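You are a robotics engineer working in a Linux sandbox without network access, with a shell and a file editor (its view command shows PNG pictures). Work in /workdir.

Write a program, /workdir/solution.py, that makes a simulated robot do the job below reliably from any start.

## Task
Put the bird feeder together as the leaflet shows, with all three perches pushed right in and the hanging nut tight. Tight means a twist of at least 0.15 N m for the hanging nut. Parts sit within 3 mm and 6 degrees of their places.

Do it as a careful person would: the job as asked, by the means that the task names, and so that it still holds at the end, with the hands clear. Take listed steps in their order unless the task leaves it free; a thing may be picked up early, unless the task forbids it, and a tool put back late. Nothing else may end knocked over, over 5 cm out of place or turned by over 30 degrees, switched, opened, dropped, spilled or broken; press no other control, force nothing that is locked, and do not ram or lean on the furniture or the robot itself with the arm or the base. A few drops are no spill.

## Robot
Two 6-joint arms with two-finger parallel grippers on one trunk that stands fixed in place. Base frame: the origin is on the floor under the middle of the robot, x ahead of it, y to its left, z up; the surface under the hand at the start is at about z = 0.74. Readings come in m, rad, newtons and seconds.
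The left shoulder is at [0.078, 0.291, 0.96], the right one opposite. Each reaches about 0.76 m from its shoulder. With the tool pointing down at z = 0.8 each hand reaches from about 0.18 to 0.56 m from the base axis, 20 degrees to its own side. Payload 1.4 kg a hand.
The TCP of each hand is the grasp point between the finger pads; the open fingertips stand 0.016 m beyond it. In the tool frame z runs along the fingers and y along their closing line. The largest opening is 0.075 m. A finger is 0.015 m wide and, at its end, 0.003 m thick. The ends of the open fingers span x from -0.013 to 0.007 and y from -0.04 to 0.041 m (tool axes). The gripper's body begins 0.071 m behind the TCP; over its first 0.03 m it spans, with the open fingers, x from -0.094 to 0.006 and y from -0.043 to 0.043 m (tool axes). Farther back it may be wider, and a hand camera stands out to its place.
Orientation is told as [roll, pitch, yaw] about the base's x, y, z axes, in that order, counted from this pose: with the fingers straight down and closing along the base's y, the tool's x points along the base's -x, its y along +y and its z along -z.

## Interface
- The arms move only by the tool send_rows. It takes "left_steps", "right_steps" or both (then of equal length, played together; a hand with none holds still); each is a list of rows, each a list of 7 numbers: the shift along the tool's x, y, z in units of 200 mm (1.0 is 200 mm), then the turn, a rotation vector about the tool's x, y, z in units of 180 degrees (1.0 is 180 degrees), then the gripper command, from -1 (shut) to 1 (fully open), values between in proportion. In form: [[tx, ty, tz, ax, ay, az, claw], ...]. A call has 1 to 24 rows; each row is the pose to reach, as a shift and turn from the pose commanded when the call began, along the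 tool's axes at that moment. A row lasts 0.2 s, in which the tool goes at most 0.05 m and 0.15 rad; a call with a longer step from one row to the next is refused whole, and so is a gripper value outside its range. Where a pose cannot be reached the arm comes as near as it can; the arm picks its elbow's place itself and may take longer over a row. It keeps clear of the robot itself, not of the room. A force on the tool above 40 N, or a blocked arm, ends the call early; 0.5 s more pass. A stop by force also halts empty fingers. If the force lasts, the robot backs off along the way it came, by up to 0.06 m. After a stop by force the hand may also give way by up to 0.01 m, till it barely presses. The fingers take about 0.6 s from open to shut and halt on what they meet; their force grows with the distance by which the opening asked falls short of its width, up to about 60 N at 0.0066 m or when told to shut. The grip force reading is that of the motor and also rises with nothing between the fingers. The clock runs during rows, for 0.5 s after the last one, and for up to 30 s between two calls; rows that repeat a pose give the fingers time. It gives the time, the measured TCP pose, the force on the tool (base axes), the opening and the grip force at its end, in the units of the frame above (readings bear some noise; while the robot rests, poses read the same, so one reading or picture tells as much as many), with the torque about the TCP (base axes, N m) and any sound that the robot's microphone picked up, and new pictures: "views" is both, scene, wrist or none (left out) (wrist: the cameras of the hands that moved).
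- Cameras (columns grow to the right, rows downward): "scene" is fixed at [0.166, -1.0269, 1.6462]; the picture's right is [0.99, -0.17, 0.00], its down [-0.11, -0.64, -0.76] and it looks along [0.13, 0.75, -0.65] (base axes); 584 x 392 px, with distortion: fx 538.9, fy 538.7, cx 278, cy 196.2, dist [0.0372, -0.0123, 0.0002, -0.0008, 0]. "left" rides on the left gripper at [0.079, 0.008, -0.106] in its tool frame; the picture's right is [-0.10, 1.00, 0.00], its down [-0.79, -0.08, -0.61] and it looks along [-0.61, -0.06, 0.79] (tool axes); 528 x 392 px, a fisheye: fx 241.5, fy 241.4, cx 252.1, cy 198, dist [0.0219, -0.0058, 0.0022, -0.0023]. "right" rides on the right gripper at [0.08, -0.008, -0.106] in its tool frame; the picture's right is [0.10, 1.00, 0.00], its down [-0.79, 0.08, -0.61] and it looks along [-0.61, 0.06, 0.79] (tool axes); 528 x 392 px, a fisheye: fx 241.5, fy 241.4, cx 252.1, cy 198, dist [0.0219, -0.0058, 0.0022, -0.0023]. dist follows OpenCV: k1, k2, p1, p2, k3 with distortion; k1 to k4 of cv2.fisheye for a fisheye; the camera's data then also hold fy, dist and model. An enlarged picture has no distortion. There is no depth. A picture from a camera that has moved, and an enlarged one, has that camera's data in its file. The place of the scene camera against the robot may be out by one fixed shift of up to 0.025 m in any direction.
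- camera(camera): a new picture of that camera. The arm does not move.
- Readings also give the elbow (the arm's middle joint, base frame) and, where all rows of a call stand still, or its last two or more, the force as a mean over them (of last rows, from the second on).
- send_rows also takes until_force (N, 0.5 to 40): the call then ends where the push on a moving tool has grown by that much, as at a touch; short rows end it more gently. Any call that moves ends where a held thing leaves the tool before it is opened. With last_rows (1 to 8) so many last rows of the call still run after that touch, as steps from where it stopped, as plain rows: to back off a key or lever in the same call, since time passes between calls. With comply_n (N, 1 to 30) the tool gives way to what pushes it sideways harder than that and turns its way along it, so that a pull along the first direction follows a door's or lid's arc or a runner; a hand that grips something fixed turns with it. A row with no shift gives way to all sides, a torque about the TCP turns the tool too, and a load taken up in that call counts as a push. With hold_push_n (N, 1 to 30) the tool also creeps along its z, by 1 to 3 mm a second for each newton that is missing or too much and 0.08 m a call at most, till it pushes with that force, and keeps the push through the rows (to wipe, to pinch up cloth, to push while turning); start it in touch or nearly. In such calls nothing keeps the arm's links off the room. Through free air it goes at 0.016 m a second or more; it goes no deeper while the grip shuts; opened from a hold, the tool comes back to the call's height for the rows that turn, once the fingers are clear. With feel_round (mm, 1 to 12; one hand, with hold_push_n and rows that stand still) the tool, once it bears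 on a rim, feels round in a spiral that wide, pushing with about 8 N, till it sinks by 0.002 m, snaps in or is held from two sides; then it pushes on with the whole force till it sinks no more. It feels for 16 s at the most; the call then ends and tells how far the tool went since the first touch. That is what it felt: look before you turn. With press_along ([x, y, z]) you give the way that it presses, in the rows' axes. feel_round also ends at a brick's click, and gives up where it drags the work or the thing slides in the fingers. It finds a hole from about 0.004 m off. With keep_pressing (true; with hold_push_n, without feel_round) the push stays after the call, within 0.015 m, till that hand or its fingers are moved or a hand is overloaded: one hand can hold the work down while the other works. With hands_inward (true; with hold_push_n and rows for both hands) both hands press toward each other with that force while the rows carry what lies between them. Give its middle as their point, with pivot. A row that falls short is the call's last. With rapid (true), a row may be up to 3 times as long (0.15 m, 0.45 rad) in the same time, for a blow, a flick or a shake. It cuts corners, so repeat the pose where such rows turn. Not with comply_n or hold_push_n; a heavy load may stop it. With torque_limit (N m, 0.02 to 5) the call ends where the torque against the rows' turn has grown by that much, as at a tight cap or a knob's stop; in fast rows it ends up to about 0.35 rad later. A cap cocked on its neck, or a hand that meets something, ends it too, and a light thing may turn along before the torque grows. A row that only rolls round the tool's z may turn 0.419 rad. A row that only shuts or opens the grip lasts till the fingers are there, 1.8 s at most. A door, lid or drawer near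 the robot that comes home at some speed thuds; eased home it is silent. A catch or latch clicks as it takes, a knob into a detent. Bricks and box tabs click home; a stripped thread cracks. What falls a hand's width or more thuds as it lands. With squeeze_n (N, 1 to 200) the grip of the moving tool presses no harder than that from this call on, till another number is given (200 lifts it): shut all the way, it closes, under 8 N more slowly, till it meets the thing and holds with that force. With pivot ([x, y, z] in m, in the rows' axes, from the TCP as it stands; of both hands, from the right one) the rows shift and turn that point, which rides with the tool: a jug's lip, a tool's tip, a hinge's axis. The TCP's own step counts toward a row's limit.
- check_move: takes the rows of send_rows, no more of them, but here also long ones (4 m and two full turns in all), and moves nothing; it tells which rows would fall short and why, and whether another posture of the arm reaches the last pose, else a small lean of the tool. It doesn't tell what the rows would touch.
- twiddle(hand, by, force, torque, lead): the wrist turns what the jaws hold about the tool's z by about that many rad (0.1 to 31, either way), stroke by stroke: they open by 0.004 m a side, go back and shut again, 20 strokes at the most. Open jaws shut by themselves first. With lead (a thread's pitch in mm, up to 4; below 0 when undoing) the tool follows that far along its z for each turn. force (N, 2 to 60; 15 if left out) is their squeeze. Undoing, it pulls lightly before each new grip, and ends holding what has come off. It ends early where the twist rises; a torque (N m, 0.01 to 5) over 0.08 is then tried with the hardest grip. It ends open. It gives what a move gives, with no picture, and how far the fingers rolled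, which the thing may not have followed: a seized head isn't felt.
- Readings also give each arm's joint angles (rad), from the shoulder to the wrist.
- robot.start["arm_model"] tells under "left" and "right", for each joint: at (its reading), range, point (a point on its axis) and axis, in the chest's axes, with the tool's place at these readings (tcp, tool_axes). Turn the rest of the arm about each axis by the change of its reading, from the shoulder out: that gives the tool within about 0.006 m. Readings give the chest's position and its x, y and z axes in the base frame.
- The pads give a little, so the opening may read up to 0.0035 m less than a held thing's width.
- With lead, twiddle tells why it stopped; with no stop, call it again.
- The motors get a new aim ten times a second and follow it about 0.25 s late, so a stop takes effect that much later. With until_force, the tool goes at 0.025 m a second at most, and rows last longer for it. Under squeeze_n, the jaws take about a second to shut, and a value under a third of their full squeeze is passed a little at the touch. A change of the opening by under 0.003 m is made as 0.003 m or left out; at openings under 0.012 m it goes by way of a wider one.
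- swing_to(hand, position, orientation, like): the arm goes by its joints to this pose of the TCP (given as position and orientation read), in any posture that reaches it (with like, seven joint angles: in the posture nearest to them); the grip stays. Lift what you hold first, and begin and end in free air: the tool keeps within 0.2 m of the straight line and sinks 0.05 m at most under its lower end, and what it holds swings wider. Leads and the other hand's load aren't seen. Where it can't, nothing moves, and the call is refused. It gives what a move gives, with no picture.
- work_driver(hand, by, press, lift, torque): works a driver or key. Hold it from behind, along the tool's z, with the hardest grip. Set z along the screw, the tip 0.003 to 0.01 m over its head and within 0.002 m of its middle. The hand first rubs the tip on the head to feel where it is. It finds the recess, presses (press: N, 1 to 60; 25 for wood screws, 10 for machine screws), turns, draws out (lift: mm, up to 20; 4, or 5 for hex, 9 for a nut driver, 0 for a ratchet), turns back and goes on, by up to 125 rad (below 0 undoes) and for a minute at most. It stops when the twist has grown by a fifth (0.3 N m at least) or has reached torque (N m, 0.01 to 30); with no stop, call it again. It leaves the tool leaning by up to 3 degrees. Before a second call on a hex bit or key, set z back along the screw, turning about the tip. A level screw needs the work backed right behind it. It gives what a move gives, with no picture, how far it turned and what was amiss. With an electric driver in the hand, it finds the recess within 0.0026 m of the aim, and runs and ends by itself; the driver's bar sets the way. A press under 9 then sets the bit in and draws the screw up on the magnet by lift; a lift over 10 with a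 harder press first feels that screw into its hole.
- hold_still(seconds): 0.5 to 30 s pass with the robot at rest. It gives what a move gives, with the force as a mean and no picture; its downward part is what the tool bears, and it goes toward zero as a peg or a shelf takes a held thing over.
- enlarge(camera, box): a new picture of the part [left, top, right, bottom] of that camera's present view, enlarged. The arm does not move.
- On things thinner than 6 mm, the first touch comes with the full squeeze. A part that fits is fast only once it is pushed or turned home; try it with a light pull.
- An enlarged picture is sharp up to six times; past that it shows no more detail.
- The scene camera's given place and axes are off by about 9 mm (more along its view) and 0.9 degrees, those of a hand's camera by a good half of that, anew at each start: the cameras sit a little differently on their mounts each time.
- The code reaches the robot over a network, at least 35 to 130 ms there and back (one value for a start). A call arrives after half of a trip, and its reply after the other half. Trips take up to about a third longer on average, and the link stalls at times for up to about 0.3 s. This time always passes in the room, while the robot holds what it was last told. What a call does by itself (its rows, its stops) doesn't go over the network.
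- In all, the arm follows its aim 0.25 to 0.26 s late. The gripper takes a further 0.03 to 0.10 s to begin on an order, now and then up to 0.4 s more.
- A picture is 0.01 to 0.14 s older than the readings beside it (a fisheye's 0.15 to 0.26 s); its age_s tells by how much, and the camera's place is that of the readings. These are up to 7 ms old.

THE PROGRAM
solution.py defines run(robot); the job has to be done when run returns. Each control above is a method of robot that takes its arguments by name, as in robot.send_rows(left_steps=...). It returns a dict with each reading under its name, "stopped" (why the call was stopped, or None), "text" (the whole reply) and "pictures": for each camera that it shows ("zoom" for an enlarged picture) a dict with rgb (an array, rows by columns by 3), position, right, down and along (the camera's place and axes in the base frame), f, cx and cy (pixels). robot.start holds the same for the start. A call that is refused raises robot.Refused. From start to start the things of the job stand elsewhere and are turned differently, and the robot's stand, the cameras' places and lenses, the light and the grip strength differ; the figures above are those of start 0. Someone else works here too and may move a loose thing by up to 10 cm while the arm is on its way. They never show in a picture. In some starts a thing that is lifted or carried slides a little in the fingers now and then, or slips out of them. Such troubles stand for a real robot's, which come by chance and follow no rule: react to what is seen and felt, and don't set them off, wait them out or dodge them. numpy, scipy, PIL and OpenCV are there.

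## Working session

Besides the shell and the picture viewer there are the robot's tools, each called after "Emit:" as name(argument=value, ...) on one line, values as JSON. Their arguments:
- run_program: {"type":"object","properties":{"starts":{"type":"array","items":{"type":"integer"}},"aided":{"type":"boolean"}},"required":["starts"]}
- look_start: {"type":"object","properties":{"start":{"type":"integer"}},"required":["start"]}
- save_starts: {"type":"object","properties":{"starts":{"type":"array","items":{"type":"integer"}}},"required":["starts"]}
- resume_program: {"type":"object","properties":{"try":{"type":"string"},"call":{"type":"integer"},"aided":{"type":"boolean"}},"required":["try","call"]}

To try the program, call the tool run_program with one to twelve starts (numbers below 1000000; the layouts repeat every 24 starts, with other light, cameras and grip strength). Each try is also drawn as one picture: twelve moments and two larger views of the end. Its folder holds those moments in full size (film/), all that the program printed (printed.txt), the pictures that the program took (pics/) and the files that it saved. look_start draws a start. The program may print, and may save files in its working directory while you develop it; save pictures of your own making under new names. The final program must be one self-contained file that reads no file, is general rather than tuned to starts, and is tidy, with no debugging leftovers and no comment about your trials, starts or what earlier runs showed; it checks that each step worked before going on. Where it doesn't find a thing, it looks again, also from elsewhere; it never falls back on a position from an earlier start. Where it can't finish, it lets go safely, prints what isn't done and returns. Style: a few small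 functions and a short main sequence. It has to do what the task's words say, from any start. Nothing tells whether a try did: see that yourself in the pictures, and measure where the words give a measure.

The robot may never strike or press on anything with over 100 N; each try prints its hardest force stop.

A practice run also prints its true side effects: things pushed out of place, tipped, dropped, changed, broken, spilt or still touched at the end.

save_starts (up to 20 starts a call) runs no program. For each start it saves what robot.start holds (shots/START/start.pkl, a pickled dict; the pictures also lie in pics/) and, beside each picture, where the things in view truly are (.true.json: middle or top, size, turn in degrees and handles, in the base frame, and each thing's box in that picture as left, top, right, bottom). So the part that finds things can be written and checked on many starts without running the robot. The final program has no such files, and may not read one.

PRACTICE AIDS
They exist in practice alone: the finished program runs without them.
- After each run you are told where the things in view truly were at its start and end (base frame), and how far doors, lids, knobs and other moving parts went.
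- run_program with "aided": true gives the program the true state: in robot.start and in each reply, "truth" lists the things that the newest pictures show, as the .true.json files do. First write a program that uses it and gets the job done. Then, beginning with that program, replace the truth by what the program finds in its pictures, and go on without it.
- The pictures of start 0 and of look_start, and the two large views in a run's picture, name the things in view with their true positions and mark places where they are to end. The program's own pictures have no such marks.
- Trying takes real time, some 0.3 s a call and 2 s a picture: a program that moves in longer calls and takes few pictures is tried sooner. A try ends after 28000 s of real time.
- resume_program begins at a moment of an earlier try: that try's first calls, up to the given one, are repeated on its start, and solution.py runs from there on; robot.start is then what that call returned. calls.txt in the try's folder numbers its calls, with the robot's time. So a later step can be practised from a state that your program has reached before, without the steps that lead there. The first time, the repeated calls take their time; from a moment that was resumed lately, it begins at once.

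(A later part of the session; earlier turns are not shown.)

```bash
cd /workdir && cat src/a_geometry.py src/b_belief.py
```

```text
"""Puts the bird feeder together with two arms, guided by the cameras on the hands.

One Kalman filter holds the errors of both arms and cameras and the poses of all parts. It is fed by
fitting drawings of the parts to the edges in enlarged pictures. Grips and paths are planned on it.

Lengths are in metres, but in the drawings in millimetres. A pose is a 4x4 matrix, and most helpers
take stacks of poses too. A twist is a shift and a rotation vector, about the pose's own origin.
"""
import cv2
import numpy as np
from numpy import array, pi
from numpy.linalg import inv, solve
from scipy.sparse.csgraph import dijkstra
from scipy.spatial import ConvexHull
from scipy.spatial.distance import cdist
from scipy.spatial.transform import Rotation

MM, DEG = 1e-3, pi / 180
X, Y, Z = np.eye(3)
SAME = np.eye(4)
BOARD = 0.749                                  # height of the board's top: the table plus its thickness
BOARD_SIZE = array([0.34, 0.84])
FINGERS_DOWN = np.diag([-1.0, 1, -1, 1])
OPEN = 0.075


class Trouble(Exception):
    """A step did not work out."""


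# ---------------------------------------------------------------- geometry

def norm(v):
    return np.linalg.norm(v, axis=-1)


def unit(v):
    return v / (norm(v)[..., None] + 1e-12)


def wrap(angle, period=2 * pi):
    return (angle + period / 2) % period - period / 2


def rot(v):
    return Rotation.from_rotvec(np.reshape(v, (-1, 3))).as_matrix().reshape(np.shape(v) + (3,))


def frame(at=(0, 0, 0), turn=(0, 0, 0)):
    at, turn = np.broadcast_arrays(array(at, float), array(turn, float))
    pose = np.tile(SAME, at.shape[:-1] + (1, 1))
    pose[..., :3, :3], pose[..., :3, 3] = rot(np.array(turn)), at
    return pose


def shift(axis, length):
    return frame(at=np.multiply.outer(length, axis))


def spin(axis, angle):
    return frame(turn=np.multiply.outer(angle, axis))


def chain(*stacks):
    """Every product of one pose from each stack."""
    result = SAME[None]
    for stack in stacks:
        result = (result[:, None] @ np.reshape(stack, (1, -1, 4, 4))).reshape(-1, 4, 4)
    return result


def apply(pose, points):
    return points @ np.swapaxes(pose[..., :3, :3], -1, -2) + (pose[:3, 3] if pose.ndim == 2 else pose[..., None, :3, 3])


def nudge(pose, twist):
    return frame(pose[:3, 3] + twist[..., :3], twist[..., 3:]) @ frame(-pose[:3, 3]) @ pose


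def twist_between(start, end):
    turn = Rotation.from_matrix(end[..., :3, :3] @ np.swapaxes(start[..., :3, :3], -1, -2)).as_rotvec()
    return np.concatenate([end[..., :3, 3] - start[..., :3, 3], turn], -1)


def lever(offset):
    """Turns a twist about one point into the same twist about a point at this offset."""
    matrix = np.eye(6)
    matrix[:3, 3:] = np.cross(offset, np.eye(3))
    return matrix


def both(pose):
    """The pose's rotation, for both halves of a twist."""
    return np.kron(np.eye(2), pose[:3, :3])


def spread(*sigmas):
    """Covariance of a twist from six deviations in millimetres and degrees."""
    return np.diag((array(sigmas) * np.repeat([MM, DEG], 3)) ** 2)


def best(choices):
    """Of tuples that begin with a mark, the one with the highest."""
    return max(choices, key=lambda choice: choice[0])


def angles(count):
    return np.arange(count) * 2 * pi / count


def along(first, last, count):
    return first + (last - first) * (np.arange(count)[:, None] + 0.5) / max(count, 1)


# ---------------------------------------------------------------- drawings

class Lathe:
    """A solid of revolution from its (radius, height) outline, drawn counter-clockwise."""

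    def __init__(self, outline, pose=SAME):
        self.pose, self.back = pose, inv(pose)
        self.a = array(outline, float) * MM
        self.b = np.roll(self.a, -1, 0)
        self.normal = unit(self.b - self.a)[:, ::-1] * [1, -1]
        self.real = self.a[:, 0] + self.b[:, 0] > 0

    def edges(self, eye, step):
        """Points on rims and silhouettes, their tangents and outward directions, and which are sharp."""
        eye = apply(self.back, eye)
        bearing, found = np.arctan2(eye[1], eye[0]), []
        for a, b, n, before, real in zip(self.a, self.b, self.normal, np.roll(self.normal, 1, 0), self.real):
            if a[0] > 0:
                t = bearing + angles(int(np.clip(2 * pi * a[0] / step, 12, 120)))
                out, bisector = np.c_[np.cos(t), np.sin(t), 0 * t], unit(n + before)
                found.append((out * a[0] + Z * a[1], np.cross(Z, out), out * bisector[0] + Z * bisector[1],
                              np.full(len(t), n @ before < 0.9)))
            cosine = (a[0] - n[1] * (eye[2] - a[1]) / n[0]) / (norm(eye[:2]) + 1e-9) if abs(n[0]) > 1e-3 else 2
            if real and abs(cosine) < 1:
                p = along(a, b, int(norm(b - a) / step + 0.6))
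                for t in bearing + np.arccos(cosine) * array([1, -1]):
                    out, one = array([np.cos(t), np.sin(t), 0]), np.ones((len(p), 1))
                    found.append((p[:, :1] * out + p[:, 1:] * Z, one * (Z * n[0] - out * n[1]),
                                  one * (out * n[0] + Z * n[1]), np.ones(len(p), bool)))
        points, tangents, outward, sharp = map(np.concatenate, zip(*found))
        return apply(self.pose, points), tangents @ self.back[:3, :3], outward @ self.back[:3, :3], sharp

    def hit(self, eye, rays):
        """How far along each ray the solid is first met, in ray lengths."""
        p, d = apply(self.back, eye), rays @ self.pose[:3, :3]
        a, b, n = self.a[self.real], self.b[self.real], self.normal[self.real]
        nr, nz = n.T
        k, m = (a * n).sum(1) - nz * p[2], nz * d[:, 2:]
        dd, pd, pp = (d[:, :2] ** 2).sum(1)[:, None], (d[:, :2] @ p[:2])[:, None], p[:2] @ p[:2]
        with np.errstate(all="ignore"):
            root = nr * np.sqrt(k * k * dd + 2 * k * m * pd + m * m * pp - nr * nr * (pp * dd - pd * pd))
            t = (np.stack([root, -root]) - nr * nr * pd - k * m) / (nr * nr * dd - m * m)
            r, z = np.sqrt(pp + 2 * t * pd + t * t * dd) - a[:, 0], p[2] + t * d[:, 2:] - a[:, 1]
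            within = (z * nr >= r * nz) & (z * nr - r * nz <= norm(b - a)) & (abs(r * nr + z * nz) < 1e-6)
            return np.where(within & (t > 0), t, np.inf).min((0, 2))


class Hull:
    """A convex solid from its corners."""

    def __init__(self, corners, pose=SAME):
        corners = apply(pose, array(corners, float) * MM)
        hull = ConvexHull(corners)
        self.planes, normal = hull.equations, hull.equations[:, :3]
        self.lines = [(*corners[np.delete(face, k)], unit(normal[i] + normal[j]), normal[i] @ normal[j] < 0.85)
                      for i, face in enumerate(hull.simplices) for k, j in enumerate(hull.neighbors[i])
                      if j > i and normal[i] @ normal[j] < 0.9999]

    def edges(self, eye, step):
        found = []
        for a, b, outward, sharp in self.lines:
            p = along(a, b, int(norm(b - a) / step + 0.6))
            one = np.ones((len(p), 1))
            found.append((p, one * unit(b - a), one * outward, np.full(len(p), sharp)))
        return tuple(map(np.concatenate, zip(*found)))

    def hit(self, eye, rays):
        slope = rays @ self.planes[:, :3].T
        with np.errstate(all="ignore"):
            t = -(self.planes[:, :3] @ eye + self.planes[:, 3]) / slope
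        near, far = np.where(slope < 0, t, -np.inf).max(1), np.where(slope > 0, t, np.inf).min(1)
        return np.where((near < far) & (near > 0), near, np.inf)


def box(xs, ys, zs):
    return [(x, y, z) for x in xs for y in ys for z in zs]


def first_hit(solids, pose, eye, rays):
    eye, rays = apply(inv(pose), eye), rays @ pose[:3, :3]
    return np.min([solid.hit(eye, rays) for solid in solids], 0)


class Kind:
    """What is known of a part: its drawing, cylinders round it, how its colour stands out from grey,
    its pose at rest, the turn after which it repeats, and the height at which its drawing is cut off."""

    def __init__(self, name, solids, bulk, colour, rest=SAME, period=0.0, clear=False, cut=-1.0):
        self.name, self.solids, self.colour = name, solids, array(colour)
        self.rest, self.period, self.clear, self.cut = rest, period, clear, cut
        self.bulk = [(c[3] if len(c) > 3 else SAME, *(array(c[:3]) * MM)) for c in bulk]
        self.skin = np.concatenate([cylinder_points(*cylinder) for cylinder in self.bulk])
        self.middle = (self.skin.min(0) + self.skin.max(0)) / 2 * Z
        self.radius = norm(self.skin - self.middle).max()


def cylinder_points(pose, radius, low, high):
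    t = angles(int(radius / 0.003) + 4)
    heights = np.linspace(low, high, int((high - low) / 0.02) + 2)
    return apply(pose, array([(radius * np.cos(a), radius * np.sin(a), z) for a in t for z in heights]))


THIRDS = spin(Z, angles(3))
LYING = spin(Y, pi / 2)
FLOOR, ROD_TOP = 13.5 * MM, 182 * MM
SOCKETS, PORTS = (THIRDS @ shift(Z, height * MM) @ LYING for height in (24, 41))
EYE = shift(Z, 27.6 * MM) @ LYING

DISH = Kind("dish",
            [Lathe([(0, 0), (65.5, 0), (68.4, 24.2), (72.8, 24.2), (72.8, 24.3), (68.4, 24.3), (62.7, 13.5), (0, 13.5)]),
             Lathe([(0, 13.5), (3, 13.5), (3, 180.8), (1.8, 182), (0, 182)])]
            + [Hull(box((31, 43.7), (s * 3.6, s * 8.5), (13.5, 19.2)) + box((31, 43.7), (s * 5.5,), (20.8,)), third)
               for third in THIRDS for s in (1, -1)],
            [(73, 0, 22), (3, 22, 182)], (0, 1.12, 0.1), period=2 * pi / 3)
CONE = Kind("cone", [Lathe([(3.6, 0), (19, 0), (19, 12), (6.5, 27), (3.6, 27)])],
            [(19, 0, 14), (13, 14, 27)], (0, -0.53, 2.27))
COLLAR = Kind("collar",
              [Lathe([(20.4, 0), (28, 0), (28, 50), (23.8, 50), (23.8, 57), (22.8, 59), (20.3, 59)])]
              + [Lathe([(0, 24), (7.9, 24), (7.9, 48), (5.5, 48), (4, 46.5), (4, 29), (0, 29)], s) for s in SOCKETS]
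              + [Lathe([(0, 26), (7, 26), (7, 28.7), (5.5, 28.7), (5.5, 28.4), (0, 28.4)], port) for port in PORTS]
              + [Hull(box((25, 43.8), (-2.6, 2.6), (0, 20)), third) for third in THIRDS],
              [(28, 0, 50), (24, 50, 59)] + [(8, 27, 48, s) for s in SOCKETS], (0, 1.36, 0.06), period=2 * pi / 3)
PERCH = Kind("perch", [Lathe([(0, 0), (2.8, 0), (4, 1.2), (4, 18), (6, 18), (6, 72), (4, 74), (0, 74)])],
             [(6, 0, 74)], (0.8, -0.45, 0.69), shift(Z, 14 * MM) @ LYING @ shift(Z, -37 * MM), 2 * pi)
TUBE = Kind("tube", [Lathe([(24.4, 0), (27.3, 0), (27.3, 85), (24.4, 85)])], [(27.5, 0, 85)], (0, 0.19, -0.04),
            clear=True)
ROOF = Kind("roof", [Lathe([(3.4, 0), (55, 0), (55, 1.9), (28.8, 13), (12.6, 18), (12.6, 32.7), (3.4, 32.7)])],
            [(55, 0, 6), (42, 6, 13), (28, 13, 18), (13, 18, 33)], (0, -1.37, 1.41))
NUT = Kind("nut",
           [Lathe([(3.2, 0), (12, 0), (12.9, 1), (12.9, 11), (12, 12), (8.85, 12), (8.85, 14), (7.1, 16), (3.2, 16)]),
            Lathe(np.c_[11.85 + 2.55 * np.cos(angles(16)), 2.55 * np.sin(angles(16))], EYE)],
           [(13, 0, 14), (14.5, -2.6, 2.6, EYE)], (0, -0.55, 1.34),
           shift(Z, 9 * MM) @ spin(Y, 110 * DEG) @ shift(Z, -21 * MM), 2 * pi)
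CRADLES = Kind("cradles", [], [(11, z, z + 6, shift(X, 9 * MM)) for z in (20, 60.5)], (0, 0, 0))
LUGS = Kind("lugs", DISH.solids[2:], [(44, 13.5, 21)], (0, 0, 0), period=DISH.period)
ROD = Kind("rod", [Lathe([(0, -41), (2.95, -41), (2.95, -1), (1.9, 0), (0, 0)])], [(3, -40, 0)], (0, 0, 0), cut=-0.04)
TIPS = Kind("fingertips",
            [Hull(box((6, -6), (s * 37.5, s * 39.8), (16,)) + box((6,), (s * 37.5, s * 44.9), (-11.4,))
                  + box((-26.9,), (s * 37.5, s * 39.8), (-11.4,))) for s in (1, -1)],
            [(18, -46, 46, spin(X, pi / 2))], (-1, 0, 0), cut=-0.011)

# The hand, drawn a little too large for what it hides, and as spheres (x, y, z, radius) for what it may touch.
FINGER = [Hull(box((-10, 9), (-1, 4), (18,)) + box((-44, 9), (-1, 17), (-32,))),
          Hull(box((-44, 9), (0, 17), (-32,)) + box((-96, 9), (0, 31), (-58, -72)))]
FINGERS = {1: FINGER, -1: [Hull(box((-10, 9), (1, -4), (18,)) + box((-44, 9), (1, -17), (-32,))),
                           Hull(box((-44, 9), (0, -17), (-32,)) + box((-96, 9), (0, -31), (-58, -72)))]}
PALM = [Hull(box((-96, 9), (-46, 46), (-68, -100))), Hull(box((-78, -10), (-34, 34), (-100, -210))),
        Hull(box((62, 106), (-24, 24), (-112, -134)))]
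FINGER_BALLS = array([(-4, 2, 13, 3), (4, 2, 13, 3), (-7, 2, 3, 4), (3, 2, 3, 4), (-14, 4, -9, 6), (1, 4, -9, 6),
                      (-23, 6, -22, 9), (-2, 6, -22, 9), (-37, 10, -38, 12), (-5, 10, -38, 12), (-82, 14, -62, 13),
                      (-57, 14, -56, 15), (-32, 14, -56, 15), (-8, 14, -58, 15)]) * MM
PALM_BALLS = array([(x, y, -87, 18) for x in (-77, -44, -11) for y in (-27, 0, 27)]
                   + [(-44, 0, -125, 33), (-44, 0, -166, 42), (0, 0, -128, 8), (20, 0, -125, 8), (40, 0, -122, 8),
                      (58, 0, -119, 8), (85, 0, -114, 25)]) * MM


# ---------------------------------------------------------------- what is believed

class Body:
    """Something with a pose, kept in its parent's frame, and with six errors in the filter."""
    size = 6

    def __init__(self, belief, parent=None, local=SAME):
        self.belief, self.parent, self.local = belief, parent, local
        self.errors = belief.add(self)

    @property
    def pose(self):
        return self.local if self.parent is None else self.parent.pose @ self.local

    def jacobian(self):
        """The twist of this body for each error in the filter."""
        result = np.zeros((6, len(self.belief.cov)))
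        result[:, self.errors] = np.eye(6)
        if self.parent is None:
            return result
        offset = self.pose[:3, 3] - self.parent.pose[:3, 3]
        return both(self.parent.pose) @ result + lever(offset) @ self.parent.jacobian()

    def seen_from(self, other):
        return self.jacobian() - lever(self.pose[:3, 3] - other.pose[:3, 3]) @ other.jacobian()

    def correct(self, change):
        self.local = nudge(self.local, change)

    def place(self, parent, local, doubt, pivot=None):
        """Forgets what was known, and takes this pose with this covariance."""
        self.parent, self.local = parent, local
        self.belief.cov[self.errors] = self.belief.cov[:, self.errors] = 0
        self.loosen(doubt, pivot)

    def loosen(self, doubt, pivot=None):
        """Adds a covariance, which may be given about a pivot: a pose in the parent's frame."""
        change = np.eye(self.size) if pivot is None else lever(self.local[:3, 3] - pivot[:3, 3]) @ both(pivot)
        self.belief.cov[self.errors, self.errors] += change @ doubt @ change.T

    def attach(self, parent):
        """Lets the body ride on another, or on nothing, from now on, from where it is."""
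        change = np.eye(len(self.belief.cov))
        change[self.errors] = both(parent.pose).T @ self.seen_from(parent) if parent else self.jacobian()
        self.belief.cov = change @ self.belief.cov @ change.T
        self.parent, self.local = parent, inv(parent.pose) @ self.pose if parent else self.pose


class Belief:
    """An extended Kalman filter over the errors of all bodies."""

    def __init__(self):
        self.bodies, self.cov = [], np.zeros((0, 0))

    def add(self, body):
        self.bodies.append(body)
        self.cov = np.pad(self.cov, (0, body.size))
        return slice(len(self.cov) - body.size, len(self.cov))

    def update(self, jacobian, doubt, twist, information):
        """Takes in a twist that was fitted under the prior `doubt`, with the information that the fit added."""
        cross = self.cov @ jacobian.T
        change = cross @ solve(doubt, twist)
        self.cov = self.cov - cross @ solve(np.eye(6) + information @ doubt, information) @ cross.T
        self.cov = (self.cov + self.cov.T) / 2 + np.diag((0.05 * change) ** 2)
        for body in self.bodies:
            body.correct(change[body.errors])


class Part(Body):
    def __init__(self, belief, kind, parent=None, local=SAME):
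        super().__init__(belief, parent, local)
        self.kind, self.known, self.picked_at = kind, False, None

    @property
    def middle(self):
        return apply(self.pose, self.kind.middle)

    def rest(self, x, y, yaw, off):
        """Takes the part to rest on the board about here."""
        lean = 0.05 if self.kind.rest is SAME else 3
        height = {PERCH: 4, NUT: 1}.get(self.kind, 0.1)
        self.place(None, frame((x, y, BOARD), Z * yaw) @ self.kind.rest,
                   spread(off, off, height, lean, lean, 10 if self.kind.period else 0.1))
        self.known = True

    def rest_again(self, off):
        """Takes the part to rest on the board below where it was last believed."""
        self.rest(*spot_of(self.pose, self.kind), off)

    def rides_on(self, body):
        return self is body or self.parent is body or isinstance(self.parent, Part) and self.parent.rides_on(body)


def spot_of(pose, kind):
    """The x, y and yaw of a part that rests on the board."""
    upright = pose @ inv(kind.rest)
    return array([*upright[:2, 3], np.arctan2(upright[1, 0], upright[0, 0])])


def turned(axis, start, end):
    return np.arctan2(np.cross(start, end) @ axis, (start * end).sum(-1) - (start @ axis) * (end @ axis))


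class Linkage:
    """The six joints of an arm as the robot itself reckons them."""

    def __init__(self, start, side):
        model, real = start["arm_model"][side], [0, 1, 3, 4, 5, 6]
        chest, origin = array(start["chest axes"]), array(start["chest position"])
        self.zero, self.limits = array(model["at"])[real], array(model["range"])[real]
        self.points, self.axes = array(model["point"])[real] @ chest + origin, unit(array(model["axis"])[real] @ chest)
        self.tool = frame(array(model["tcp"]) @ chest + origin,
                          Rotation.from_matrix((array(model["tool_axes"]) @ chest).T).as_rotvec())
        to_wrist = np.linalg.lstsq(np.c_[self.axes[4], -self.axes[5]], self.points[5] - self.points[4], rcond=None)[0]
        self.wrist = self.points[4] + to_wrist[0] * self.axes[4]
        self.ahead = np.cross(self.axes[1], Z)

    def links(self, joints):
        """How far each link has moved from where it was at the zero readings."""
        moves = frame(self.points, self.axes * (joints - self.zero)[..., None]) @ frame(-self.points)
        for k in range(1, 6):
            moves[..., k, :, :] = moves[..., k - 1, :, :] @ moves[..., k, :, :]
        return moves

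    def forward(self, joints):
        return self.links(joints)[..., 5, :, :] @ self.tool

    def inverse(self, pose):
        """The joint angles, elbow up, for a pose of the tool; not a number where it is too far."""
        move, across = pose @ inv(self.tool), self.axes[1]
        wrist = move[..., :3, :3] @ self.wrist + move[..., :3, 3]
        swing = turned(Z, self.ahead, wrist - self.points[0])
        rest = rot(np.multiply.outer(-swing, Z)) @ move[..., :3, :3]
        pointing = rest @ self.axes[5]
        pitch = turned(across, np.cross(across, self.axes[5]), np.cross(across, pointing))
        rest = rot(np.multiply.outer(-pitch, across)) @ rest
        bend = turned(self.axes[4], self.axes[5], rest @ self.axes[5])
        rest = rot(np.multiply.outer(-bend, self.axes[4])) @ rest
        roll = turned(self.axes[5], across, rest @ across)
        shoulder, elbow, knuckle, hand = (complex((p - self.points[0]) @ self.ahead, p[2])
                                          for p in (*self.points[1:4], self.wrist))
        goal = norm((wrist - self.points[0])[..., :2]) + 1j * wrist[..., 2] - (hand - knuckle) * np.exp(-1j * pitch)
        a, b, c = abs(elbow - shoulder), abs(knuckle - elbow), abs(goal - shoulder)
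        with np.errstate(invalid="ignore"):
            upper = (goal - shoulder) / c * a * np.exp(1j * np.arccos((a * a + c * c - b * b) / (2 * a * c)))
            lift = -np.angle(upper / (elbow - shoulder))
            fold = -np.angle((goal - shoulder - upper) / (knuckle - elbow)) - lift
            joints = self.zero + np.stack([swing * self.axes[0, 2], lift, fold, pitch - lift - fold, bend, roll], -1)
            return self.limits.mean(1) + wrap(joints - self.limits.mean(1))

    def screws(self, joints, point):
        """The twist at this point of the tool for a turn of each joint."""
        moves = self.links(joints)
        axes = (moves[..., :3, :3] @ self.axes[..., None])[..., 0]
        through = (moves[..., :3, :3] @ self.points[..., None])[..., 0] + moves[..., :3, 3]
        point = moves[..., 5, :3, :3] @ apply(self.tool, point) + moves[..., 5, :3, 3]
        return np.concatenate([np.cross(axes, point[..., None, :] - through), axes], -1)


class Hand(Body):
    """Where a hand truly is. Its errors: shift of the base, joint offsets, sag, and play that changes with moves."""
    size = 21
    OFFSETS, SAG, PLAY = slice(3, 9), slice(9, 15), slice(15, 21)
    PLAY_SIZE = array([0.08, 0.08, 0.08, 0.15, 0.15, 0.2]) * DEG
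    WEIGHT_AT = array([-0.044, 0, -0.11])

    def __init__(self, belief, start, side):
        super().__init__(belief)
        self.side, self.linkage = side, Linkage(start, side)
        self.joints, self.gap = self.linkage.zero, OPEN
        self.values = np.zeros(self.size)
        self.values[self.SAG] = array([0, 0, 0, 3.5, 4, 0]) * DEG
        self.loosen(np.diag(np.r_[0.01, 0.008, 0.008, array([0.7, 0.7, 0.7, 3.5, 1.2, 3, 0, 2, 2, 2, 2, 1]) * DEG,
                                  self.PLAY_SIZE] ** 2))
        self.camera, self.tips = Body(belief), Part(belief, TIPS, self)
        self.lens = Picture(start["pictures"][side])
        self.mount = inv(tool_pose(start, side)) @ self.lens.read_pose
        self.camera.place(self, self.mount, spread(3, 3, 5, 0.5, 0.5, 0.5), self.mount)

    def load(self, joints):
        return -self.linkage.screws(joints, self.WEIGHT_AT)[..., 2]

    def bias(self, joints):
        return self.values[self.OFFSETS] + self.values[self.PLAY] + self.values[self.SAG] * self.load(joints)

    def pose_at(self, joints):
        return frame(self.values[:3]) @ self.linkage.forward(joints + self.bias(joints))

    def joints_for(self, pose):
        """The readings at which the hand truly is at this pose."""
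        true = self.linkage.inverse(frame(-self.values[:3]) @ pose)
        return true - self.bias(np.nan_to_num(true) - self.values[self.OFFSETS])

    @property
    def pose(self):
        return self.local

    def jacobian(self):
        screws = self.linkage.screws(self.joints + self.bias(self.joints), np.zeros(3)).T
        result = np.zeros((6, len(self.belief.cov)))
        result[:, self.errors] = np.c_[np.eye(6)[:, :3], screws, screws * self.load(self.joints), screws]
        return result

    def correct(self, change):
        self.values = self.values + change
        self.local = self.pose_at(self.joints)

    def read(self, pose):
        """Takes a new reading of the tool's pose; the play is forgotten as far as the arm has moved."""
        joints = self.linkage.inverse(pose)
        if np.isfinite(joints).all():
            play = np.arange(len(self.belief.cov))[self.errors][self.PLAY]
            kept = np.exp(-abs(joints - self.joints).max() / 0.3)
            self.belief.cov[play] *= kept
            self.belief.cov[:, play] *= kept
            self.belief.cov[play, play] += (1 - kept ** 2) * self.PLAY_SIZE ** 2
            self.values[self.PLAY] *= kept
            self.joints = joints
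        self.local = self.pose_at(self.joints)

    def solids(self):
        return [(FINGERS[s], self.pose @ shift(Y, s * self.gap / 2)) for s in (1, -1)] + [(PALM, self.pose)]


def tool_pose(readings, side):
    turn = Rotation.from_euler("xyz", readings[side + "_orientation"]).as_rotvec()
    return frame(readings[side + "_position"], turn) @ FINGERS_DOWN
```

```bash
cd /workdir && cat src/c_vision.py
```

```text
# ---------------------------------------------------------------- seeing

class Picture:
    """A picture with its lens, and the camera's pose as the robot reads it."""

    def __init__(self, data):
        self.rgb, self.bend = data["rgb"], data["dist"] if data.get("model") == "fisheye" else None
        self.focal, self.centre = array([data["f"], data.get("fy", data["f"])]), array([data["cx"], data["cy"]]) - 0.5
        self.size = array(self.rgb.shape[1::-1])
        axes = Rotation.from_matrix(array([data["right"], data["down"], data["along"]]).T)
        self.read_pose = frame(data["position"], axes.as_rotvec())

    def pixels(self, points):
        """Where points in the camera's frame show."""
        if self.bend is None:
            return points[..., :2] / np.maximum(points[..., 2:], 1e-4) * self.focal + self.centre
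        angle = np.arctan2(norm(points[..., :2]), points[..., 2])[..., None]
        return unit(points[..., :2]) * angle * np.polyval([*self.bend[::-1], 1], angle ** 2) * self.focal + self.centre

    def shows(self, points):
        pixels = self.pixels(points)
        return ((pixels > 3) & (pixels < self.size - 4)).all(-1) & (unit(points)[..., 2] > 0.45)


def sample(image, pixels):
    return cv2.remap(image, pixels.astype(np.float32), None, cv2.INTER_LINEAR, borderMode=cv2.BORDER_REPLICATE)


def features(rgb):
    """Log brightness and two log colour ratios."""
    r, g, b = cv2.split(np.log(cv2.GaussianBlur(rgb.astype(np.float32), (0, 0), 0.8) + 12))
    return np.dstack([(r + g + b) / 3, 2.5 * (g - r), r + g - 2 * b])


class Crop:
    """The surroundings of a part in a picture, as a camera turned toward the part would see them."""

    def __init__(self, picture, kind, pose, margin):
        sight = apply(pose, kind.middle)
        self.turn = Rotation.align_vectors(Z, unit(sight))[0].as_matrix()
        reach = min(kind.radius / norm(sight), 0.9)
        native = picture.focal[0] / unit(sight)[2]
        self.focal = min(native, (80 if kind.clear else 200) / reach)
        self.size, self.half = reach * self.focal, int(min((reach + margin / norm(sight)) * self.focal, 320))
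        rows, columns = np.mgrid[-self.half:self.half + 1, -self.half:self.half + 1] / self.focal
        smooth = cv2.GaussianBlur(picture.rgb.astype(np.float32), (0, 0), 0.4 * native / self.focal - 0.2)
        self.rgb = sample(smooth, picture.pixels(np.dstack([columns, rows, 1 + 0 * rows]) @ self.turn))
        self.picture, self.features = picture, features(self.rgb)

    def pixels(self, points):
        points = points @ self.turn.T
        return points[..., :2] / np.maximum(points[..., 2:], 1e-4) * self.focal + self.half

    def shows(self, points):
        return self.picture.shows(points) & (abs(self.pixels(points) - self.half) < self.half - 2).all(-1)

    def rates(self, pose, points):
        """How the pixels of a part's points move with each twist of the part."""
        points = apply(pose, points)
        rates = np.stack([self.pixels(points + axis * 1e-6) - self.pixels(points) for axis in (X, Y, Z)], -1) / 1e-6
        return np.concatenate([rates, np.cross((points - pose[:3, 3])[:, None], rates)], -1)

    def slopes(self, colour, scale):
        """Per pixel of the shrunk crop: the direction of any edge, and the way in which this colour fades."""
        small = cv2.resize(self.features, None, fx=scale, fy=scale, interpolation=cv2.INTER_AREA)
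        gx, gy = (cv2.Sobel(small, -1, *order, scale=1 / 8) for order in ((1, 0), (0, 1)))
        floor = 0.01 + 0.025 * norm(colour)
        power = (gx ** 2 + gy ** 2).sum(-1) + floor ** 2
        cx, cy = gx @ unit(colour), gy @ unit(colour)
        fade = np.sqrt(cx ** 2 + cy ** 2 + (2 * floor) ** 2)
        maps = [(gx ** 2 - gy ** 2).sum(-1) / power, 2 * (gx * gy).sum(-1) / power, -cx / fade, -cy / fade]
        return cv2.GaussianBlur(np.dstack(maps).astype(np.float32), (0, 0), 0.8)


class Edges:
    """The edges of a part that a crop should show, in the part's frame. Poses are in the camera's frame."""

    def __init__(self, crop, kind, pose, blockers, spacing):
        eye = inv(pose)[:3, 3]
        step = max(norm(eye - kind.middle) / crop.focal * spacing, 0.6 * MM)
        points, tangents, outward, sharp = map(np.concatenate, zip(*[s.edges(eye, step) for s in kind.solids]))
        open_view = kind.clear | (first_hit(kind.solids, SAME, eye, points + outward * 0.12 * MM - eye) > 0.9995)
        points, tangents, sharp = points[open_view], tangents[open_view], sharp[open_view]
        sideways = unit(np.cross(points - eye, tangents))
        free = [np.isinf(first_hit(kind.solids, SAME, eye, points + s * sideways * 0.35 * MM - eye)) for s in (1, -1)]
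        side = free[0].astype(int) - free[1]
        keep = (sharp & kind.colour.any() | (side != 0)) & (points[:, 2] > kind.cut)
        keep &= norm(np.cross(unit(points - eye), tangents)) > 0.15
        rays, whole = apply(pose, points), max(keep.sum(), 1)
        keep &= crop.shows(rays)
        for solids, at in blockers:
            keep &= first_hit(solids, at, np.zeros(3), rays) > 1
        self.crop, self.enough = crop, keep.sum() > max(15, 0.12 * whole)
        self.points, self.outline = points[keep], (side[keep] != 0) & kind.colour.any()
        self.tangents = tangents[keep] * np.where(side[keep] < 0, -1, 1)[:, None]

    def project(self, pose):
        """The edges' pixels, and their normals in the crop, outward on the outline."""
        pixels = self.crop.pixels(apply(pose, self.points))
        ahead = unit(self.crop.pixels(apply(pose, self.points + self.tangents * 1e-4)) - pixels)
        return pixels, ahead[:, ::-1] * [-1, 1]

    def template(self, pose):
        """The edges' pixels, and the weights with which a crop's slopes there add up to a score."""
        pixels, normals = self.project(pose)
        nx, ny = normals.T
        weights = np.c_[nx * nx - ny * ny, 2 * nx * ny, normals * self.outline[:, None]]
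        return pixels, (weights / (len(pixels) + self.outline.sum() + 10)).astype(np.float32)

    def match(self, pose, reach, colour):
        """The likeliest step in the crop across each edge: its pixel, the normal, and a weight."""
        pixels, normals = self.project(pose)
        offsets = np.arange(-reach - 2, reach + 2.1, 0.5)
        line = pixels[:, None] + normals[:, None] * offsets[:, None]
        profile = sum(sample(self.crop.features, line + normals[:, None, ::-1] * [k, -k]) for k in (-1.5, 0, 1.5)) / 3
        slope, offsets = (profile[:, 4:] - profile[:, :-4]) / 2, offsets[3:-3]
        fading = -slope @ unit(colour)
        tinted = np.hypot(slope[..., 0] / 2, np.where(fading > 0, fading, fading / 2)) * np.where(fading > 0, 1, 0.6)
        strength = np.where(self.outline[:, None], tinted, norm(slope))
        before, here, after = strength[:, :-2], strength[:, 1:-1], strength[:, 2:]
        score = ((here > before) & (here >= after)) * here / (here + 0.06) * np.exp(-(offsets / reach) ** 2)
        best = np.arange(len(pixels)), score.argmax(1)
        before, here, after = before[best], here[best], after[best]
        found = offsets[best[1]] + np.clip((after - before) / (4 * here - 2 * (before + after) + 1e-9), -1, 1) / 2
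        faint = np.clip(0.05 * norm(colour), 0.01, 0.02)
        return pixels + normals * found[:, None], normals, (score[best] > 0) * here ** 2 / (here ** 2 + faint ** 2)


def scan(crop, kind, poses, doubt, blockers):
    """Slides the edges of each pose over the crop; gives the index of the best, it shifted, and the doubt left."""
    rates, scale = crop.rates(poses[0], kind.middle[None])[0], min(1, 45 / crop.size)
    scatter = rates @ doubt @ rates.T + np.eye(2) * (2 / scale) ** 2
    gain = doubt @ rates.T @ inv(scatter)
    reach = int(min(3 * np.sqrt(scatter.trace()) * scale, 70))
    maps = np.pad(crop.slopes(kind.colour, scale), ((reach, reach + 1), (reach, reach + 1), (0, 0)))
    moves = np.dstack(np.meshgrid(*[np.arange(-reach, reach + 1) / scale] * 2))
    scores = np.tile(-0.004 * (moves @ inv(scatter) * moves).sum(-1), (len(poses), 1, 1))
    for pose, score in zip(poses, scores):
        for pixel, weights in zip(*Edges(crop, kind, pose, blockers, 3 / scale).template(pose)):
            u, v = ((pixel + 0.5) * scale).astype(int)
            score += maps[v:v + 2 * reach + 1, u:u + 2 * reach + 1] @ weights
    best, v, u = np.unravel_index(scores.argmax(), scores.shape)
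    return best, nudge(poses[best], gain @ moves[v, u]), doubt - gain @ rates @ doubt


def sift(crop, kind, pose, doubt, blockers):
    """Tries many poses round this one, keeps to the best of them, and narrows down."""
    dice = np.random.default_rng(0)
    for size in (40, 70, 120):
        scale = min(1, size / crop.size)
        maps, edges = crop.slopes(kind.colour, scale), Edges(crop, kind, pose, blockers, 3 / scale)
        for _ in range(3 * edges.enough):
            twists = dice.multivariate_normal(np.zeros(6), doubt, 250, check_valid="ignore", method="eigh")
            pixels = crop.pixels(apply(nudge(pose, twists), edges.points))
            scores = (sample(maps, (pixels + 0.5) * scale - 0.5) * edges.template(pose)[1]).sum((1, 2))
            elite = twists[np.argsort(-scores)[:20]]
            pose, doubt = nudge(pose, elite.mean(0)), np.cov(elite.T) + 0.2 * doubt
    return pose


def fit(crop, kind, pose, prior, doubt, blockers):
    """Pulls a pose onto the crop's edges; gives it, the information gained, and the share of edges that agree."""
    trust = inv(doubt)
    for reach in (5, 4, 3, 2):
        edges = Edges(crop, kind, pose, blockers, 5)
        if not edges.enough:
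            return pose, 0 * trust, 0.0
        found, normals, weights = edges.match(pose, reach, kind.colour)
        for width in np.maximum(reach * array([0.4, 0.25, 0.2, 0.2]), 0.5):
            misses = ((crop.pixels(apply(pose, edges.points)) - found) * normals).sum(1)
            rates = (crop.rates(pose, edges.points) * normals[..., None]).sum(1)
            pull = rates.T * 0.1 * weights / (width ** 2 + misses ** 2)
            pose = nudge(pose, -solve(pull @ rates + trust, pull @ misses + trust @ twist_between(prior, pose)))
    return pose, pull @ rates, np.average((abs(misses) < 1.2) * weights, weights=0.3 + edges.outline)


GRID = np.dstack(np.meshgrid(np.arange(0.16, 0.78, 0.0025), np.arange(-0.6, 0.6, 0.0025), indexing="ij"))


def from_above(picture, camera, height, blockers, board):
    """The colour at each place of the grid at this height, the board's grey taken off; 9 where it doesn't show."""
    points = apply(inv(camera), np.dstack([GRID, np.full(GRID.shape[:2], BOARD + height)]))
    coarse = points[1::3, 1::3]
    hidden = np.any([first_hit(*blocker, np.zeros(3), coarse.reshape(-1, 3)) < 2 for blocker in blockers], 0)
    hidden = cv2.dilate(hidden.reshape(coarse.shape[:2]).astype(np.uint8), np.ones((2, 2)))
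    shown = picture.shows(points) & (cv2.resize(hidden, GRID.shape[1::-1]) == 0)
    colour = sample(features(picture.rgb), picture.pixels(points))[..., 1:]
    for reach in (0.6, 0.3, 0.15):
        greyish = shown & (norm(colour) < reach) & (abs(GRID - board.mean(0)) < BOARD_SIZE / 2).all(-1)
        colour = colour - (np.median(colour[greyish], 0) if greyish.any() else 0)
    return np.where(shown[..., None], colour, 9)


def colour_spots(colour, kind):
    """For each place of the grid, how much it looks like this part with grey board round it."""
    tint, strength = kind.colour[1:], norm(kind.colour[1:])
    share = colour @ tint / strength ** 2
    astray = colour @ (tint[::-1] * [1, -1]) / strength / (0.04 + 0.08 * strength)
    alike = np.exp(-(np.log(np.maximum(share, 1e-3)) / 0.5) ** 2 / 2 - astray ** 2 / 2).astype(np.float32)
    grey = ((norm(colour) < min(0.25, 0.6 * strength)) + 0.5 * (colour[..., 0] == 9)).astype(np.float32)
    inner = min(kind.bulk[0][1], 0.045) / 0.0025
    outer = (kind.bulk[0][1] if kind is DISH else kind.radius) / 0.0025 + 3
    distance = np.hypot(*np.mgrid[-40:41, -40:41])
    ring = ((distance > outer) & (distance < outer + 4)).astype(np.float32)
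    length = 2.5 if kind is PERCH else 1
    body = cv2.GaussianBlur(alike, (0, 0), 0.6 * inner * length)
    return body * length ** 0.7 * cv2.filter2D(grey, -1, ring / ring.sum()) ** (1 if kind is DISH else 2)
```

```bash
cd /workdir && cat src/d_arm.py
```

```text
# ---------------------------------------------------------------- moving

ARMS_APART = 0.035                                 # the robot itself keeps its arms about this far from each other
JOINT_CHOICES = np.arange(1, 64)[:, None] >> np.arange(6) & 1
STIFFNESS = array([80, 80, 80, 10, 10, 10])        # of the joints, in N m per rad


class Arm(Hand):
    """Drives one arm. `aim` is where its motors are told to be; they stick within `friction` of it."""

    def __init__(self, bench, side):
        super().__init__(bench.belief, bench.robot.start, side)
        self.bench, self.claw, self.outward = bench, 1.0, 1 if side == "left" else -1
        self.read(tool_pose(bench.robot.start, side))
        self.aim, self.friction = self.joints, array([3, 8, 5.5, 6, 6.5, 6]) / 1000
        self.shunned = []                          # postures in which the present step went wrong

    @property
    def other(self):
        return next(arm for arm in self.bench.arms if arm is not self)

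    @property
    def held(self):
        return [part for part in self.bench.parts if part.known and part.rides_on(self)]

    def send(self, aims, loaded, **options):
        """Plays joint aims as rows, and tells whether a limit ended them. Only a load keeps a long lead."""
        steps = twist_between(SAME, inv(self.linkage.forward(self.aim)) @ self.linkage.forward(array(aims)))
        rows = np.c_[steps[:, :3] / 0.2, steps[:, 3:] / pi, np.full(len(steps), self.claw)].tolist()
        try:
            reply = self.bench.robot.send_rows(**{self.side + "_steps": rows}, **options)
        except self.bench.robot.Refused as why:
            self.aim = self.joints
            raise Trouble("a move was refused: %s" % why)
        self.read(tool_pose(reply, self.side))
        self.gap = reply[self.side + "_finger_gap"]
        fell_short = "out of reach" in reply["text"]
        lead = (aims[-1] - self.joints) * (not reply["stopped"] and not fell_short)
        self.aim = self.joints + (lead if loaded else np.clip(lead, -self.friction, self.friction))
        if fell_short:
            raise Trouble("the %s arm did not get there" % self.side)
        if reply["stopped"] and not options.keys() & {"torque_limit", "until_force"}:
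            raise Trouble("the %s arm was stopped: %s" % (self.side, reply["stopped"]))
        return bool(reply["stopped"])

    def strain(self, joints, force):
        """How far ahead each joint has to be aimed for the fingertips to push with this force."""
        return self.linkage.screws(joints, 0.01 * Z)[:, :3] @ force / STIFFNESS

    def follow(self, path, pace=1.0, push=None, rows=1, **options):
        """Follows a dense path of joint angles at a share of the top speed, aiming ahead by each joint's friction.
        Where it is to touch something, `push` is the force on that. Tells whether a limit ended the move."""
        if not np.isfinite(path).all():
            raise Trouble("the %s arm cannot reach" % self.side)
        steps = twist_between(*(self.linkage.forward(p) for p in (path[:-1], path[1:])))
        effort = np.max([norm(steps[:, :3]) / 0.04, norm(steps[:, 3:]) / 0.12, abs(np.diff(path, axis=0)).max(1) / 0.17], 0)
        clock = np.r_[0, np.cumsum(effort / pace + 1e-9)]
        count = max(int(clock[-1]) + 1, rows)
        ticks = np.r_[0.4, np.arange(1, count), count - 0.4, count] if count > 1 else np.ones(1)
        marks = np.stack([np.interp(np.r_[0, ticks] / count * clock[-1], clock, joint) for joint in path.T], 1)
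        lead, aims = self.aim - self.joints, []
        for before, joints in zip(marks, marks[1:]):
            lead = np.where(abs(joints - before) > 0.0007, np.sign(joints - before) * self.friction, lead)
            aims.append(joints + lead + (0 if push is None else self.strain(joints, push)))
        aims += aims[-1:] * (3 if count > 3 else 1)
        return any(self.send(aims[first:first + 22], push is not None or first + 22 < len(aims), **options)
                   for first in range(0, len(aims), 22))

    def line(self, goal):
        """The joint angles along the straight way to this pose."""
        path = self.joints_for(nudge(self.pose, np.linspace(0, 1, 25)[:, None] * twist_between(self.pose, goal)))
        return np.vstack([self.joints, path[1:]])

    def glide(self, goal, pace=0.4, push=None):
        self.follow(self.line(goal), pace, push)

    def press(self, force):
        self.send([self.aim + share * self.strain(self.joints, force) for share in (0.3, 0.6, 1, 1)], True)

    def settle(self, goal, within=MM, point=np.zeros(3), axis=Z):
        """Glides to a pose, and trims until this point of the tool is close to its place, above all across the axis.
        As each joint that moves lands a little off, it moves only those that are worth it."""
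        weights = np.diag([1, 1, 1, 0.04, 0.04, 0.04]) - np.pad(0.55 * np.outer(axis, axis), (0, 3))
        stuck = 0
        for attempt in range(8):
            miss = weights @ twist_between(self.pose @ frame(point), goal @ frame(point))
            if norm(miss) < within * (1 + 0.06 * attempt) or stuck == 2:
                return
            rates = weights @ self.linkage.screws(self.joints, point).T * JOINT_CHOICES[:, None]
            turns = np.linalg.pinv(rates) @ miss
            costs = norm((rates @ turns[..., None])[..., 0] - miss) ** 2 + (rates ** 2).sum((1, 2)) * 0.003 ** 2
            start, lead = self.joints, self.aim - self.joints
            path = self.line(goal) if norm(miss) > 4 * MM else array([start, start + turns[costs.argmin()]])
            self.follow(path, 0.4)
            left = weights @ twist_between(self.pose @ frame(point), goal @ frame(point))
            stuck = (stuck + 1) * (left @ miss > 0.7 * miss @ miss)
            way = np.sign(path[-1] - start) * (abs(path[-1] - start) > 0.0007)
            short = np.clip((path[-1] - self.joints) * way, -0.01, 0.01) * (way * lead < 0)
            self.friction = np.clip(self.friction + 0.1 * short, 0.001, 0.016)

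    def grip(self, gap, squeeze=30):
        """Opens the fingers to this gap, or shuts them with this force."""
        self.claw = float(np.clip(2 * gap / OPEN - 1, -1, 1))
        self.send([self.aim] * (3 if gap else 6), True, squeeze_n=squeeze)

    def balls(self, joints, gaps):
        """Spheres round hand and arm, some room to spare included: their centres for each posture, and radii."""
        links = frame(self.values[:3]) @ self.linkage.links(joints + self.bias(joints))
        finger = np.vstack([FINGER_BALLS + [0, gap / 2, 0, 0] for gap in gaps])
        hand = np.vstack([finger, finger * [1, -1, 1, 1], PALM_BALLS + [0, 0, 0, 0.002]])
        points, outward = self.linkage.points, self.linkage.axes[4]
        centres = [apply(links[:, 1], np.linspace(points[1], points[2], 4)[1:3]),
                   apply(links[:, 2], np.linspace(points[2], points[3], 5)),
                   apply(links[:, 3], array([self.linkage.wrist + 0.068 * outward, points[3] + 0.045 * outward])),
                   apply(links[:, 5] @ self.linkage.tool, hand[:, :3])]
        return np.concatenate(centres, 1), np.r_[np.full(9, 0.052), hand[:, 3]]

    def clearance(self, joints, gaps=None, part=None):
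        """For each posture, the least room round this arm with what it holds, or with these gaps at this part."""
        centres, radii = self.balls(joints, gaps or [self.gap])
        if self.held and part is None:
            skin = apply(inv(self.pose), np.vstack([apply(held.pose, held.kind.skin) for held in self.held]))
            centres = np.concatenate([centres, apply(self.pose_at(joints), skin)], 1)
            radii = np.r_[radii, np.zeros(len(skin))]
        room = np.minimum(self.bench.distance(centres, self.held + [part]), self.other.distance(centres) - ARMS_APART)
        upper_arm, offsets = centres[:, 1:2] - centres[:, :1], centres[:, 7:] - centres[:, :1]
        shares = np.clip((offsets * upper_arm).sum(-1) / norm(upper_arm) ** 2, -1, 2)
        room[:, 7:] = np.minimum(room[:, 7:], norm(offsets - shares[..., None] * upper_arm) - 0.044)
        return (room - radii).min(1)

    def distance(self, points):
        """How far points are from this arm."""
        centres, radii = self.balls(self.joints[None], [self.gap])
        return (cdist(centres[0], points.reshape(-1, 3)) - radii[:, None]).min(0).reshape(points.shape[:-1])

    def leeway(self, joints):
        """How far each posture is from the joints' limits and from a stretched elbow."""
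        low, high = self.linkage.limits.T
        return np.nan_to_num(np.minimum(np.minimum(joints - low, high - joints).min(-1), 0.43 * joints[..., 2] ** 2), nan=-1)

    def way_out(self, poses):
        """The freest short path away from one of these poses: up, back along the fingers, or toward the shoulder."""
        paths = []
        for pose in poses:
            back, home = -pose[:3, 2], unit((self.linkage.points[0] - pose[:3, 3]) * [1, 1, 0])
            paths += [self.joints_for(shift(unit(way), np.linspace(0, 0.045, 16)) @ pose)
                      for way in (Z, back, Z + back, 3 * Z + home, Z + home)]
        paths = [path for path in paths if self.leeway(path).min() > 0]
        if not paths:
            raise Trouble("the %s arm has no way out" % self.side)
        return max(paths, key=lambda path: np.minimum(self.clearance(path[::3]), 0.004).sum()
                   + 0.02 * min(self.leeway(path).min(), 0.1))

    def withdraw(self):
        self.follow(self.way_out([self.pose]), 0.4)

    def rate(self, poses, gaps, part):
        """Marks from 0 to 1 for each row of stations: 0 if one is out of reach or touches something."""
        joints = self.joints_for(poses.reshape(-1, 4, 4)).reshape(poses.shape[:-2] + (6,))
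        marks = np.clip((self.leeway(joints).min(-1) - 0.04) / 0.3, 0, 1) ** 0.5
        marks *= abs(np.diff(np.nan_to_num(joints), axis=-2)).max((-1, -2), initial=0) < 1
        for posture in self.shunned:
            marks *= 1 - 0.85 * np.exp(-(norm(np.nan_to_num(joints) - posture).min(-1) / 0.4) ** 2)
        for station in range(poses.shape[-3])[::-1]:
            alive = marks > 0
            if alive.any():
                room = self.clearance(joints[alive, station], gaps, part)
                marks[alive] *= np.clip((room - 0.002) / 0.01, 0, 1) ** 0.4
        return marks

    def levelled(self, joints, ups, heights=None):
        """These postures with the tool leant so that these directions in it point up, and at these heights."""
        poses = self.pose_at(joints)
        poses[:, :3, :3] = rot(np.cross((poses[:, :3, :3] @ ups[..., None])[..., 0], Z)) @ poses[:, :3, :3]
        if heights is not None:
            poses[:, 2, 3] = heights
        return self.joints_for(poses)

    def route(self, goal, room, scatter):
        """The legs of a way to these joint angles that keeps this room, or as much as its ends allow; or None.
        What is held stays level if it is to end so."""
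        ends, dice = array([self.joints, goal]), self.bench.dice
        tips, tight = self.pose_at(ends), self.clearance(ends) - 0.002
        level = self.held and norm(tips[0, 2, :3] - tips[1, 2, :3]) < 0.2

        def is_free(path):
            away = cdist(self.pose_at(path)[:, :3, 3], tips[:, :3, 3])
            return self.clearance(path) >= np.minimum((tight + 0.15 * away).min(1), room)

        def between(a, b):
            path = np.linspace(a, b, int(abs(a - b).max() / 0.025) + 2)
            rows = np.linspace(*self.pose_at(array([a, b]))[:, 2], len(path))
            return self.levelled(path, unit(rows[:, :3]), rows[:, 3]) if level else path

        def is_open(a, b):
            path = between(a, b)
            return self.leeway(path).min() > min(self.leeway(ends).min() - 0.005, 0.05) and is_free(path).all()

        if is_open(*ends):
            return [between(*ends)]
        mixed = ends[0] + dice.uniform(0, 1, (600, 6)) * (ends[1] - ends[0]) + dice.normal(0, scatter, (600, 6))
        for _ in range(2 * bool(level)):
            mixed = self.levelled(mixed[self.leeway(mixed) > 0], tips[0, 2, :3])
        nodes = np.vstack([self.joints_for(chain(shift(Z, 0.015 * np.arange(1, 9) ** 1.33), tips)), mixed])
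        nodes = nodes[self.leeway(nodes) > 0.07]
        nodes = np.vstack([ends, nodes[is_free(nodes)][:90]])
        cost, proven = cdist(nodes, nodes) + 0.2, set()
        for _ in range(400):
            before, way = dijkstra(cost, indices=0, return_predecessors=True)[1], [1]
            while before[way[0]] >= 0:
                way.insert(0, before[way[0]])
            if len(way) == 1:
                break
            for a, b in set(zip(way, way[1:])) - proven:
                if not is_open(nodes[a], nodes[b]):
                    cost[a, b] = cost[b, a] = 0
                    break
                proven.add((a, b))
            else:
                return [between(nodes[a], nodes[b]) for a, b in zip(way, way[1:])]
        return None

    def travel(self, goal):
        """Goes to a pose through free air."""
        if not self.try_travel(goal):
            self.shunned.append(np.nan_to_num(self.joints_for(goal)))
            raise Trouble("no free way for the %s arm" % self.side)

    def try_travel(self, goal):
        joints = self.joints_for(goal)
        possible = self.leeway(joints) > 0 and self.clearance(joints[None])[0] > -0.008
        for room, scatter in ((0.02, 0.3), (0.015, 0.6), (0.01, 0.2)) * int(possible):
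            if legs := self.route(joints, room, scatter):
                for leg in legs:
                    self.follow(leg, 0.7 if self.held else 1)
                return True
        return False


class Bench:
    """The robot, its arms, the parts, and the room round them."""
    PLATFORM = array([(-0.2, -0.44, 0.80), (0.168, 0.44, 0.862)])
    POST = array([(-0.025, -0.025, 0.8), (0.025, 0.025, 1.6)])
    SIDES = 0.56

    def __init__(self, robot):
        self.robot, self.belief, self.dice = robot, Belief(), np.random.default_rng(0)
        self.parts = [Part(self.belief, kind) for kind in (DISH, ROOF, COLLAR, CONE, TUBE, PERCH, PERCH, PERCH, NUT)]
        self.dish, self.roof, self.collar, self.cone, self.tube, *self.perches, self.nut = self.parts
        self.rod, self.lugs = Part(self.belief, ROD, self.dish, shift(Z, ROD_TOP)), Part(self.belief, LUGS, self.dish)
        self.arms = self.left, self.right = Arm(self, "left"), Arm(self, "right")
        self.cradles = [Part(self.belief, CRADLES) for _ in self.perches]
        self.board = array([(0.17, -0.5), (0.7, 0.5)])
        self.floor = BOARD + ROD_TOP               # until the arms are calibrated, they stay above all parts
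        self.good = 0.15                           # a plan with this mark is not worth moving things for

    def distance(self, points, ignored=(), room=True):
        """How far points are from the parts and cradles where they were last seen, and from the board, robot,
        leaflet and side tables. Long distances come out too short."""
        cylinders = [(part.pose @ pose, *sizes) for part in self.parts + self.cradles
                     if part not in ignored for pose, *sizes in part.kind.bulk]
        shape, points = points.shape[:-1], points.reshape(-1, 3)
        x, y, z = points.T
        least = np.full(len(points), np.inf)
        if room:
            far_edge = self.board[1, 0] if self.floor == BOARD else 0.5
            leaflet = np.maximum(0.9 * (far_edge + 0.015 - x) + 0.43 * (z - BOARD), z - 1.01)
            robot = [norm(points - np.clip(points, *corners)) for corners in (self.PLATFORM, self.POST)]
            sides = np.maximum(self.SIDES - abs(y), z - 0.98)
            least = np.min([z - self.floor + 0.0015, leaflet, sides, *robot], 0)
        for pose, radius, low, high in cylinders:
            away = cdist(apply(pose, Z[None] * (low + high) / 2), points)[0] - np.hypot(radius, (high - low) / 2)
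            near = np.flatnonzero(away < np.minimum(least, 0.075))
            u, v, w = apply(inv(pose), points[near]).T
            out, beyond = np.hypot(u, v) - radius, np.maximum(low - w, w - high)
            away[near] = np.where((out > 0) & (beyond > 0), np.hypot(out, beyond), np.maximum(out, beyond))
            least = np.minimum(least, away)
        return least.reshape(shape)
```

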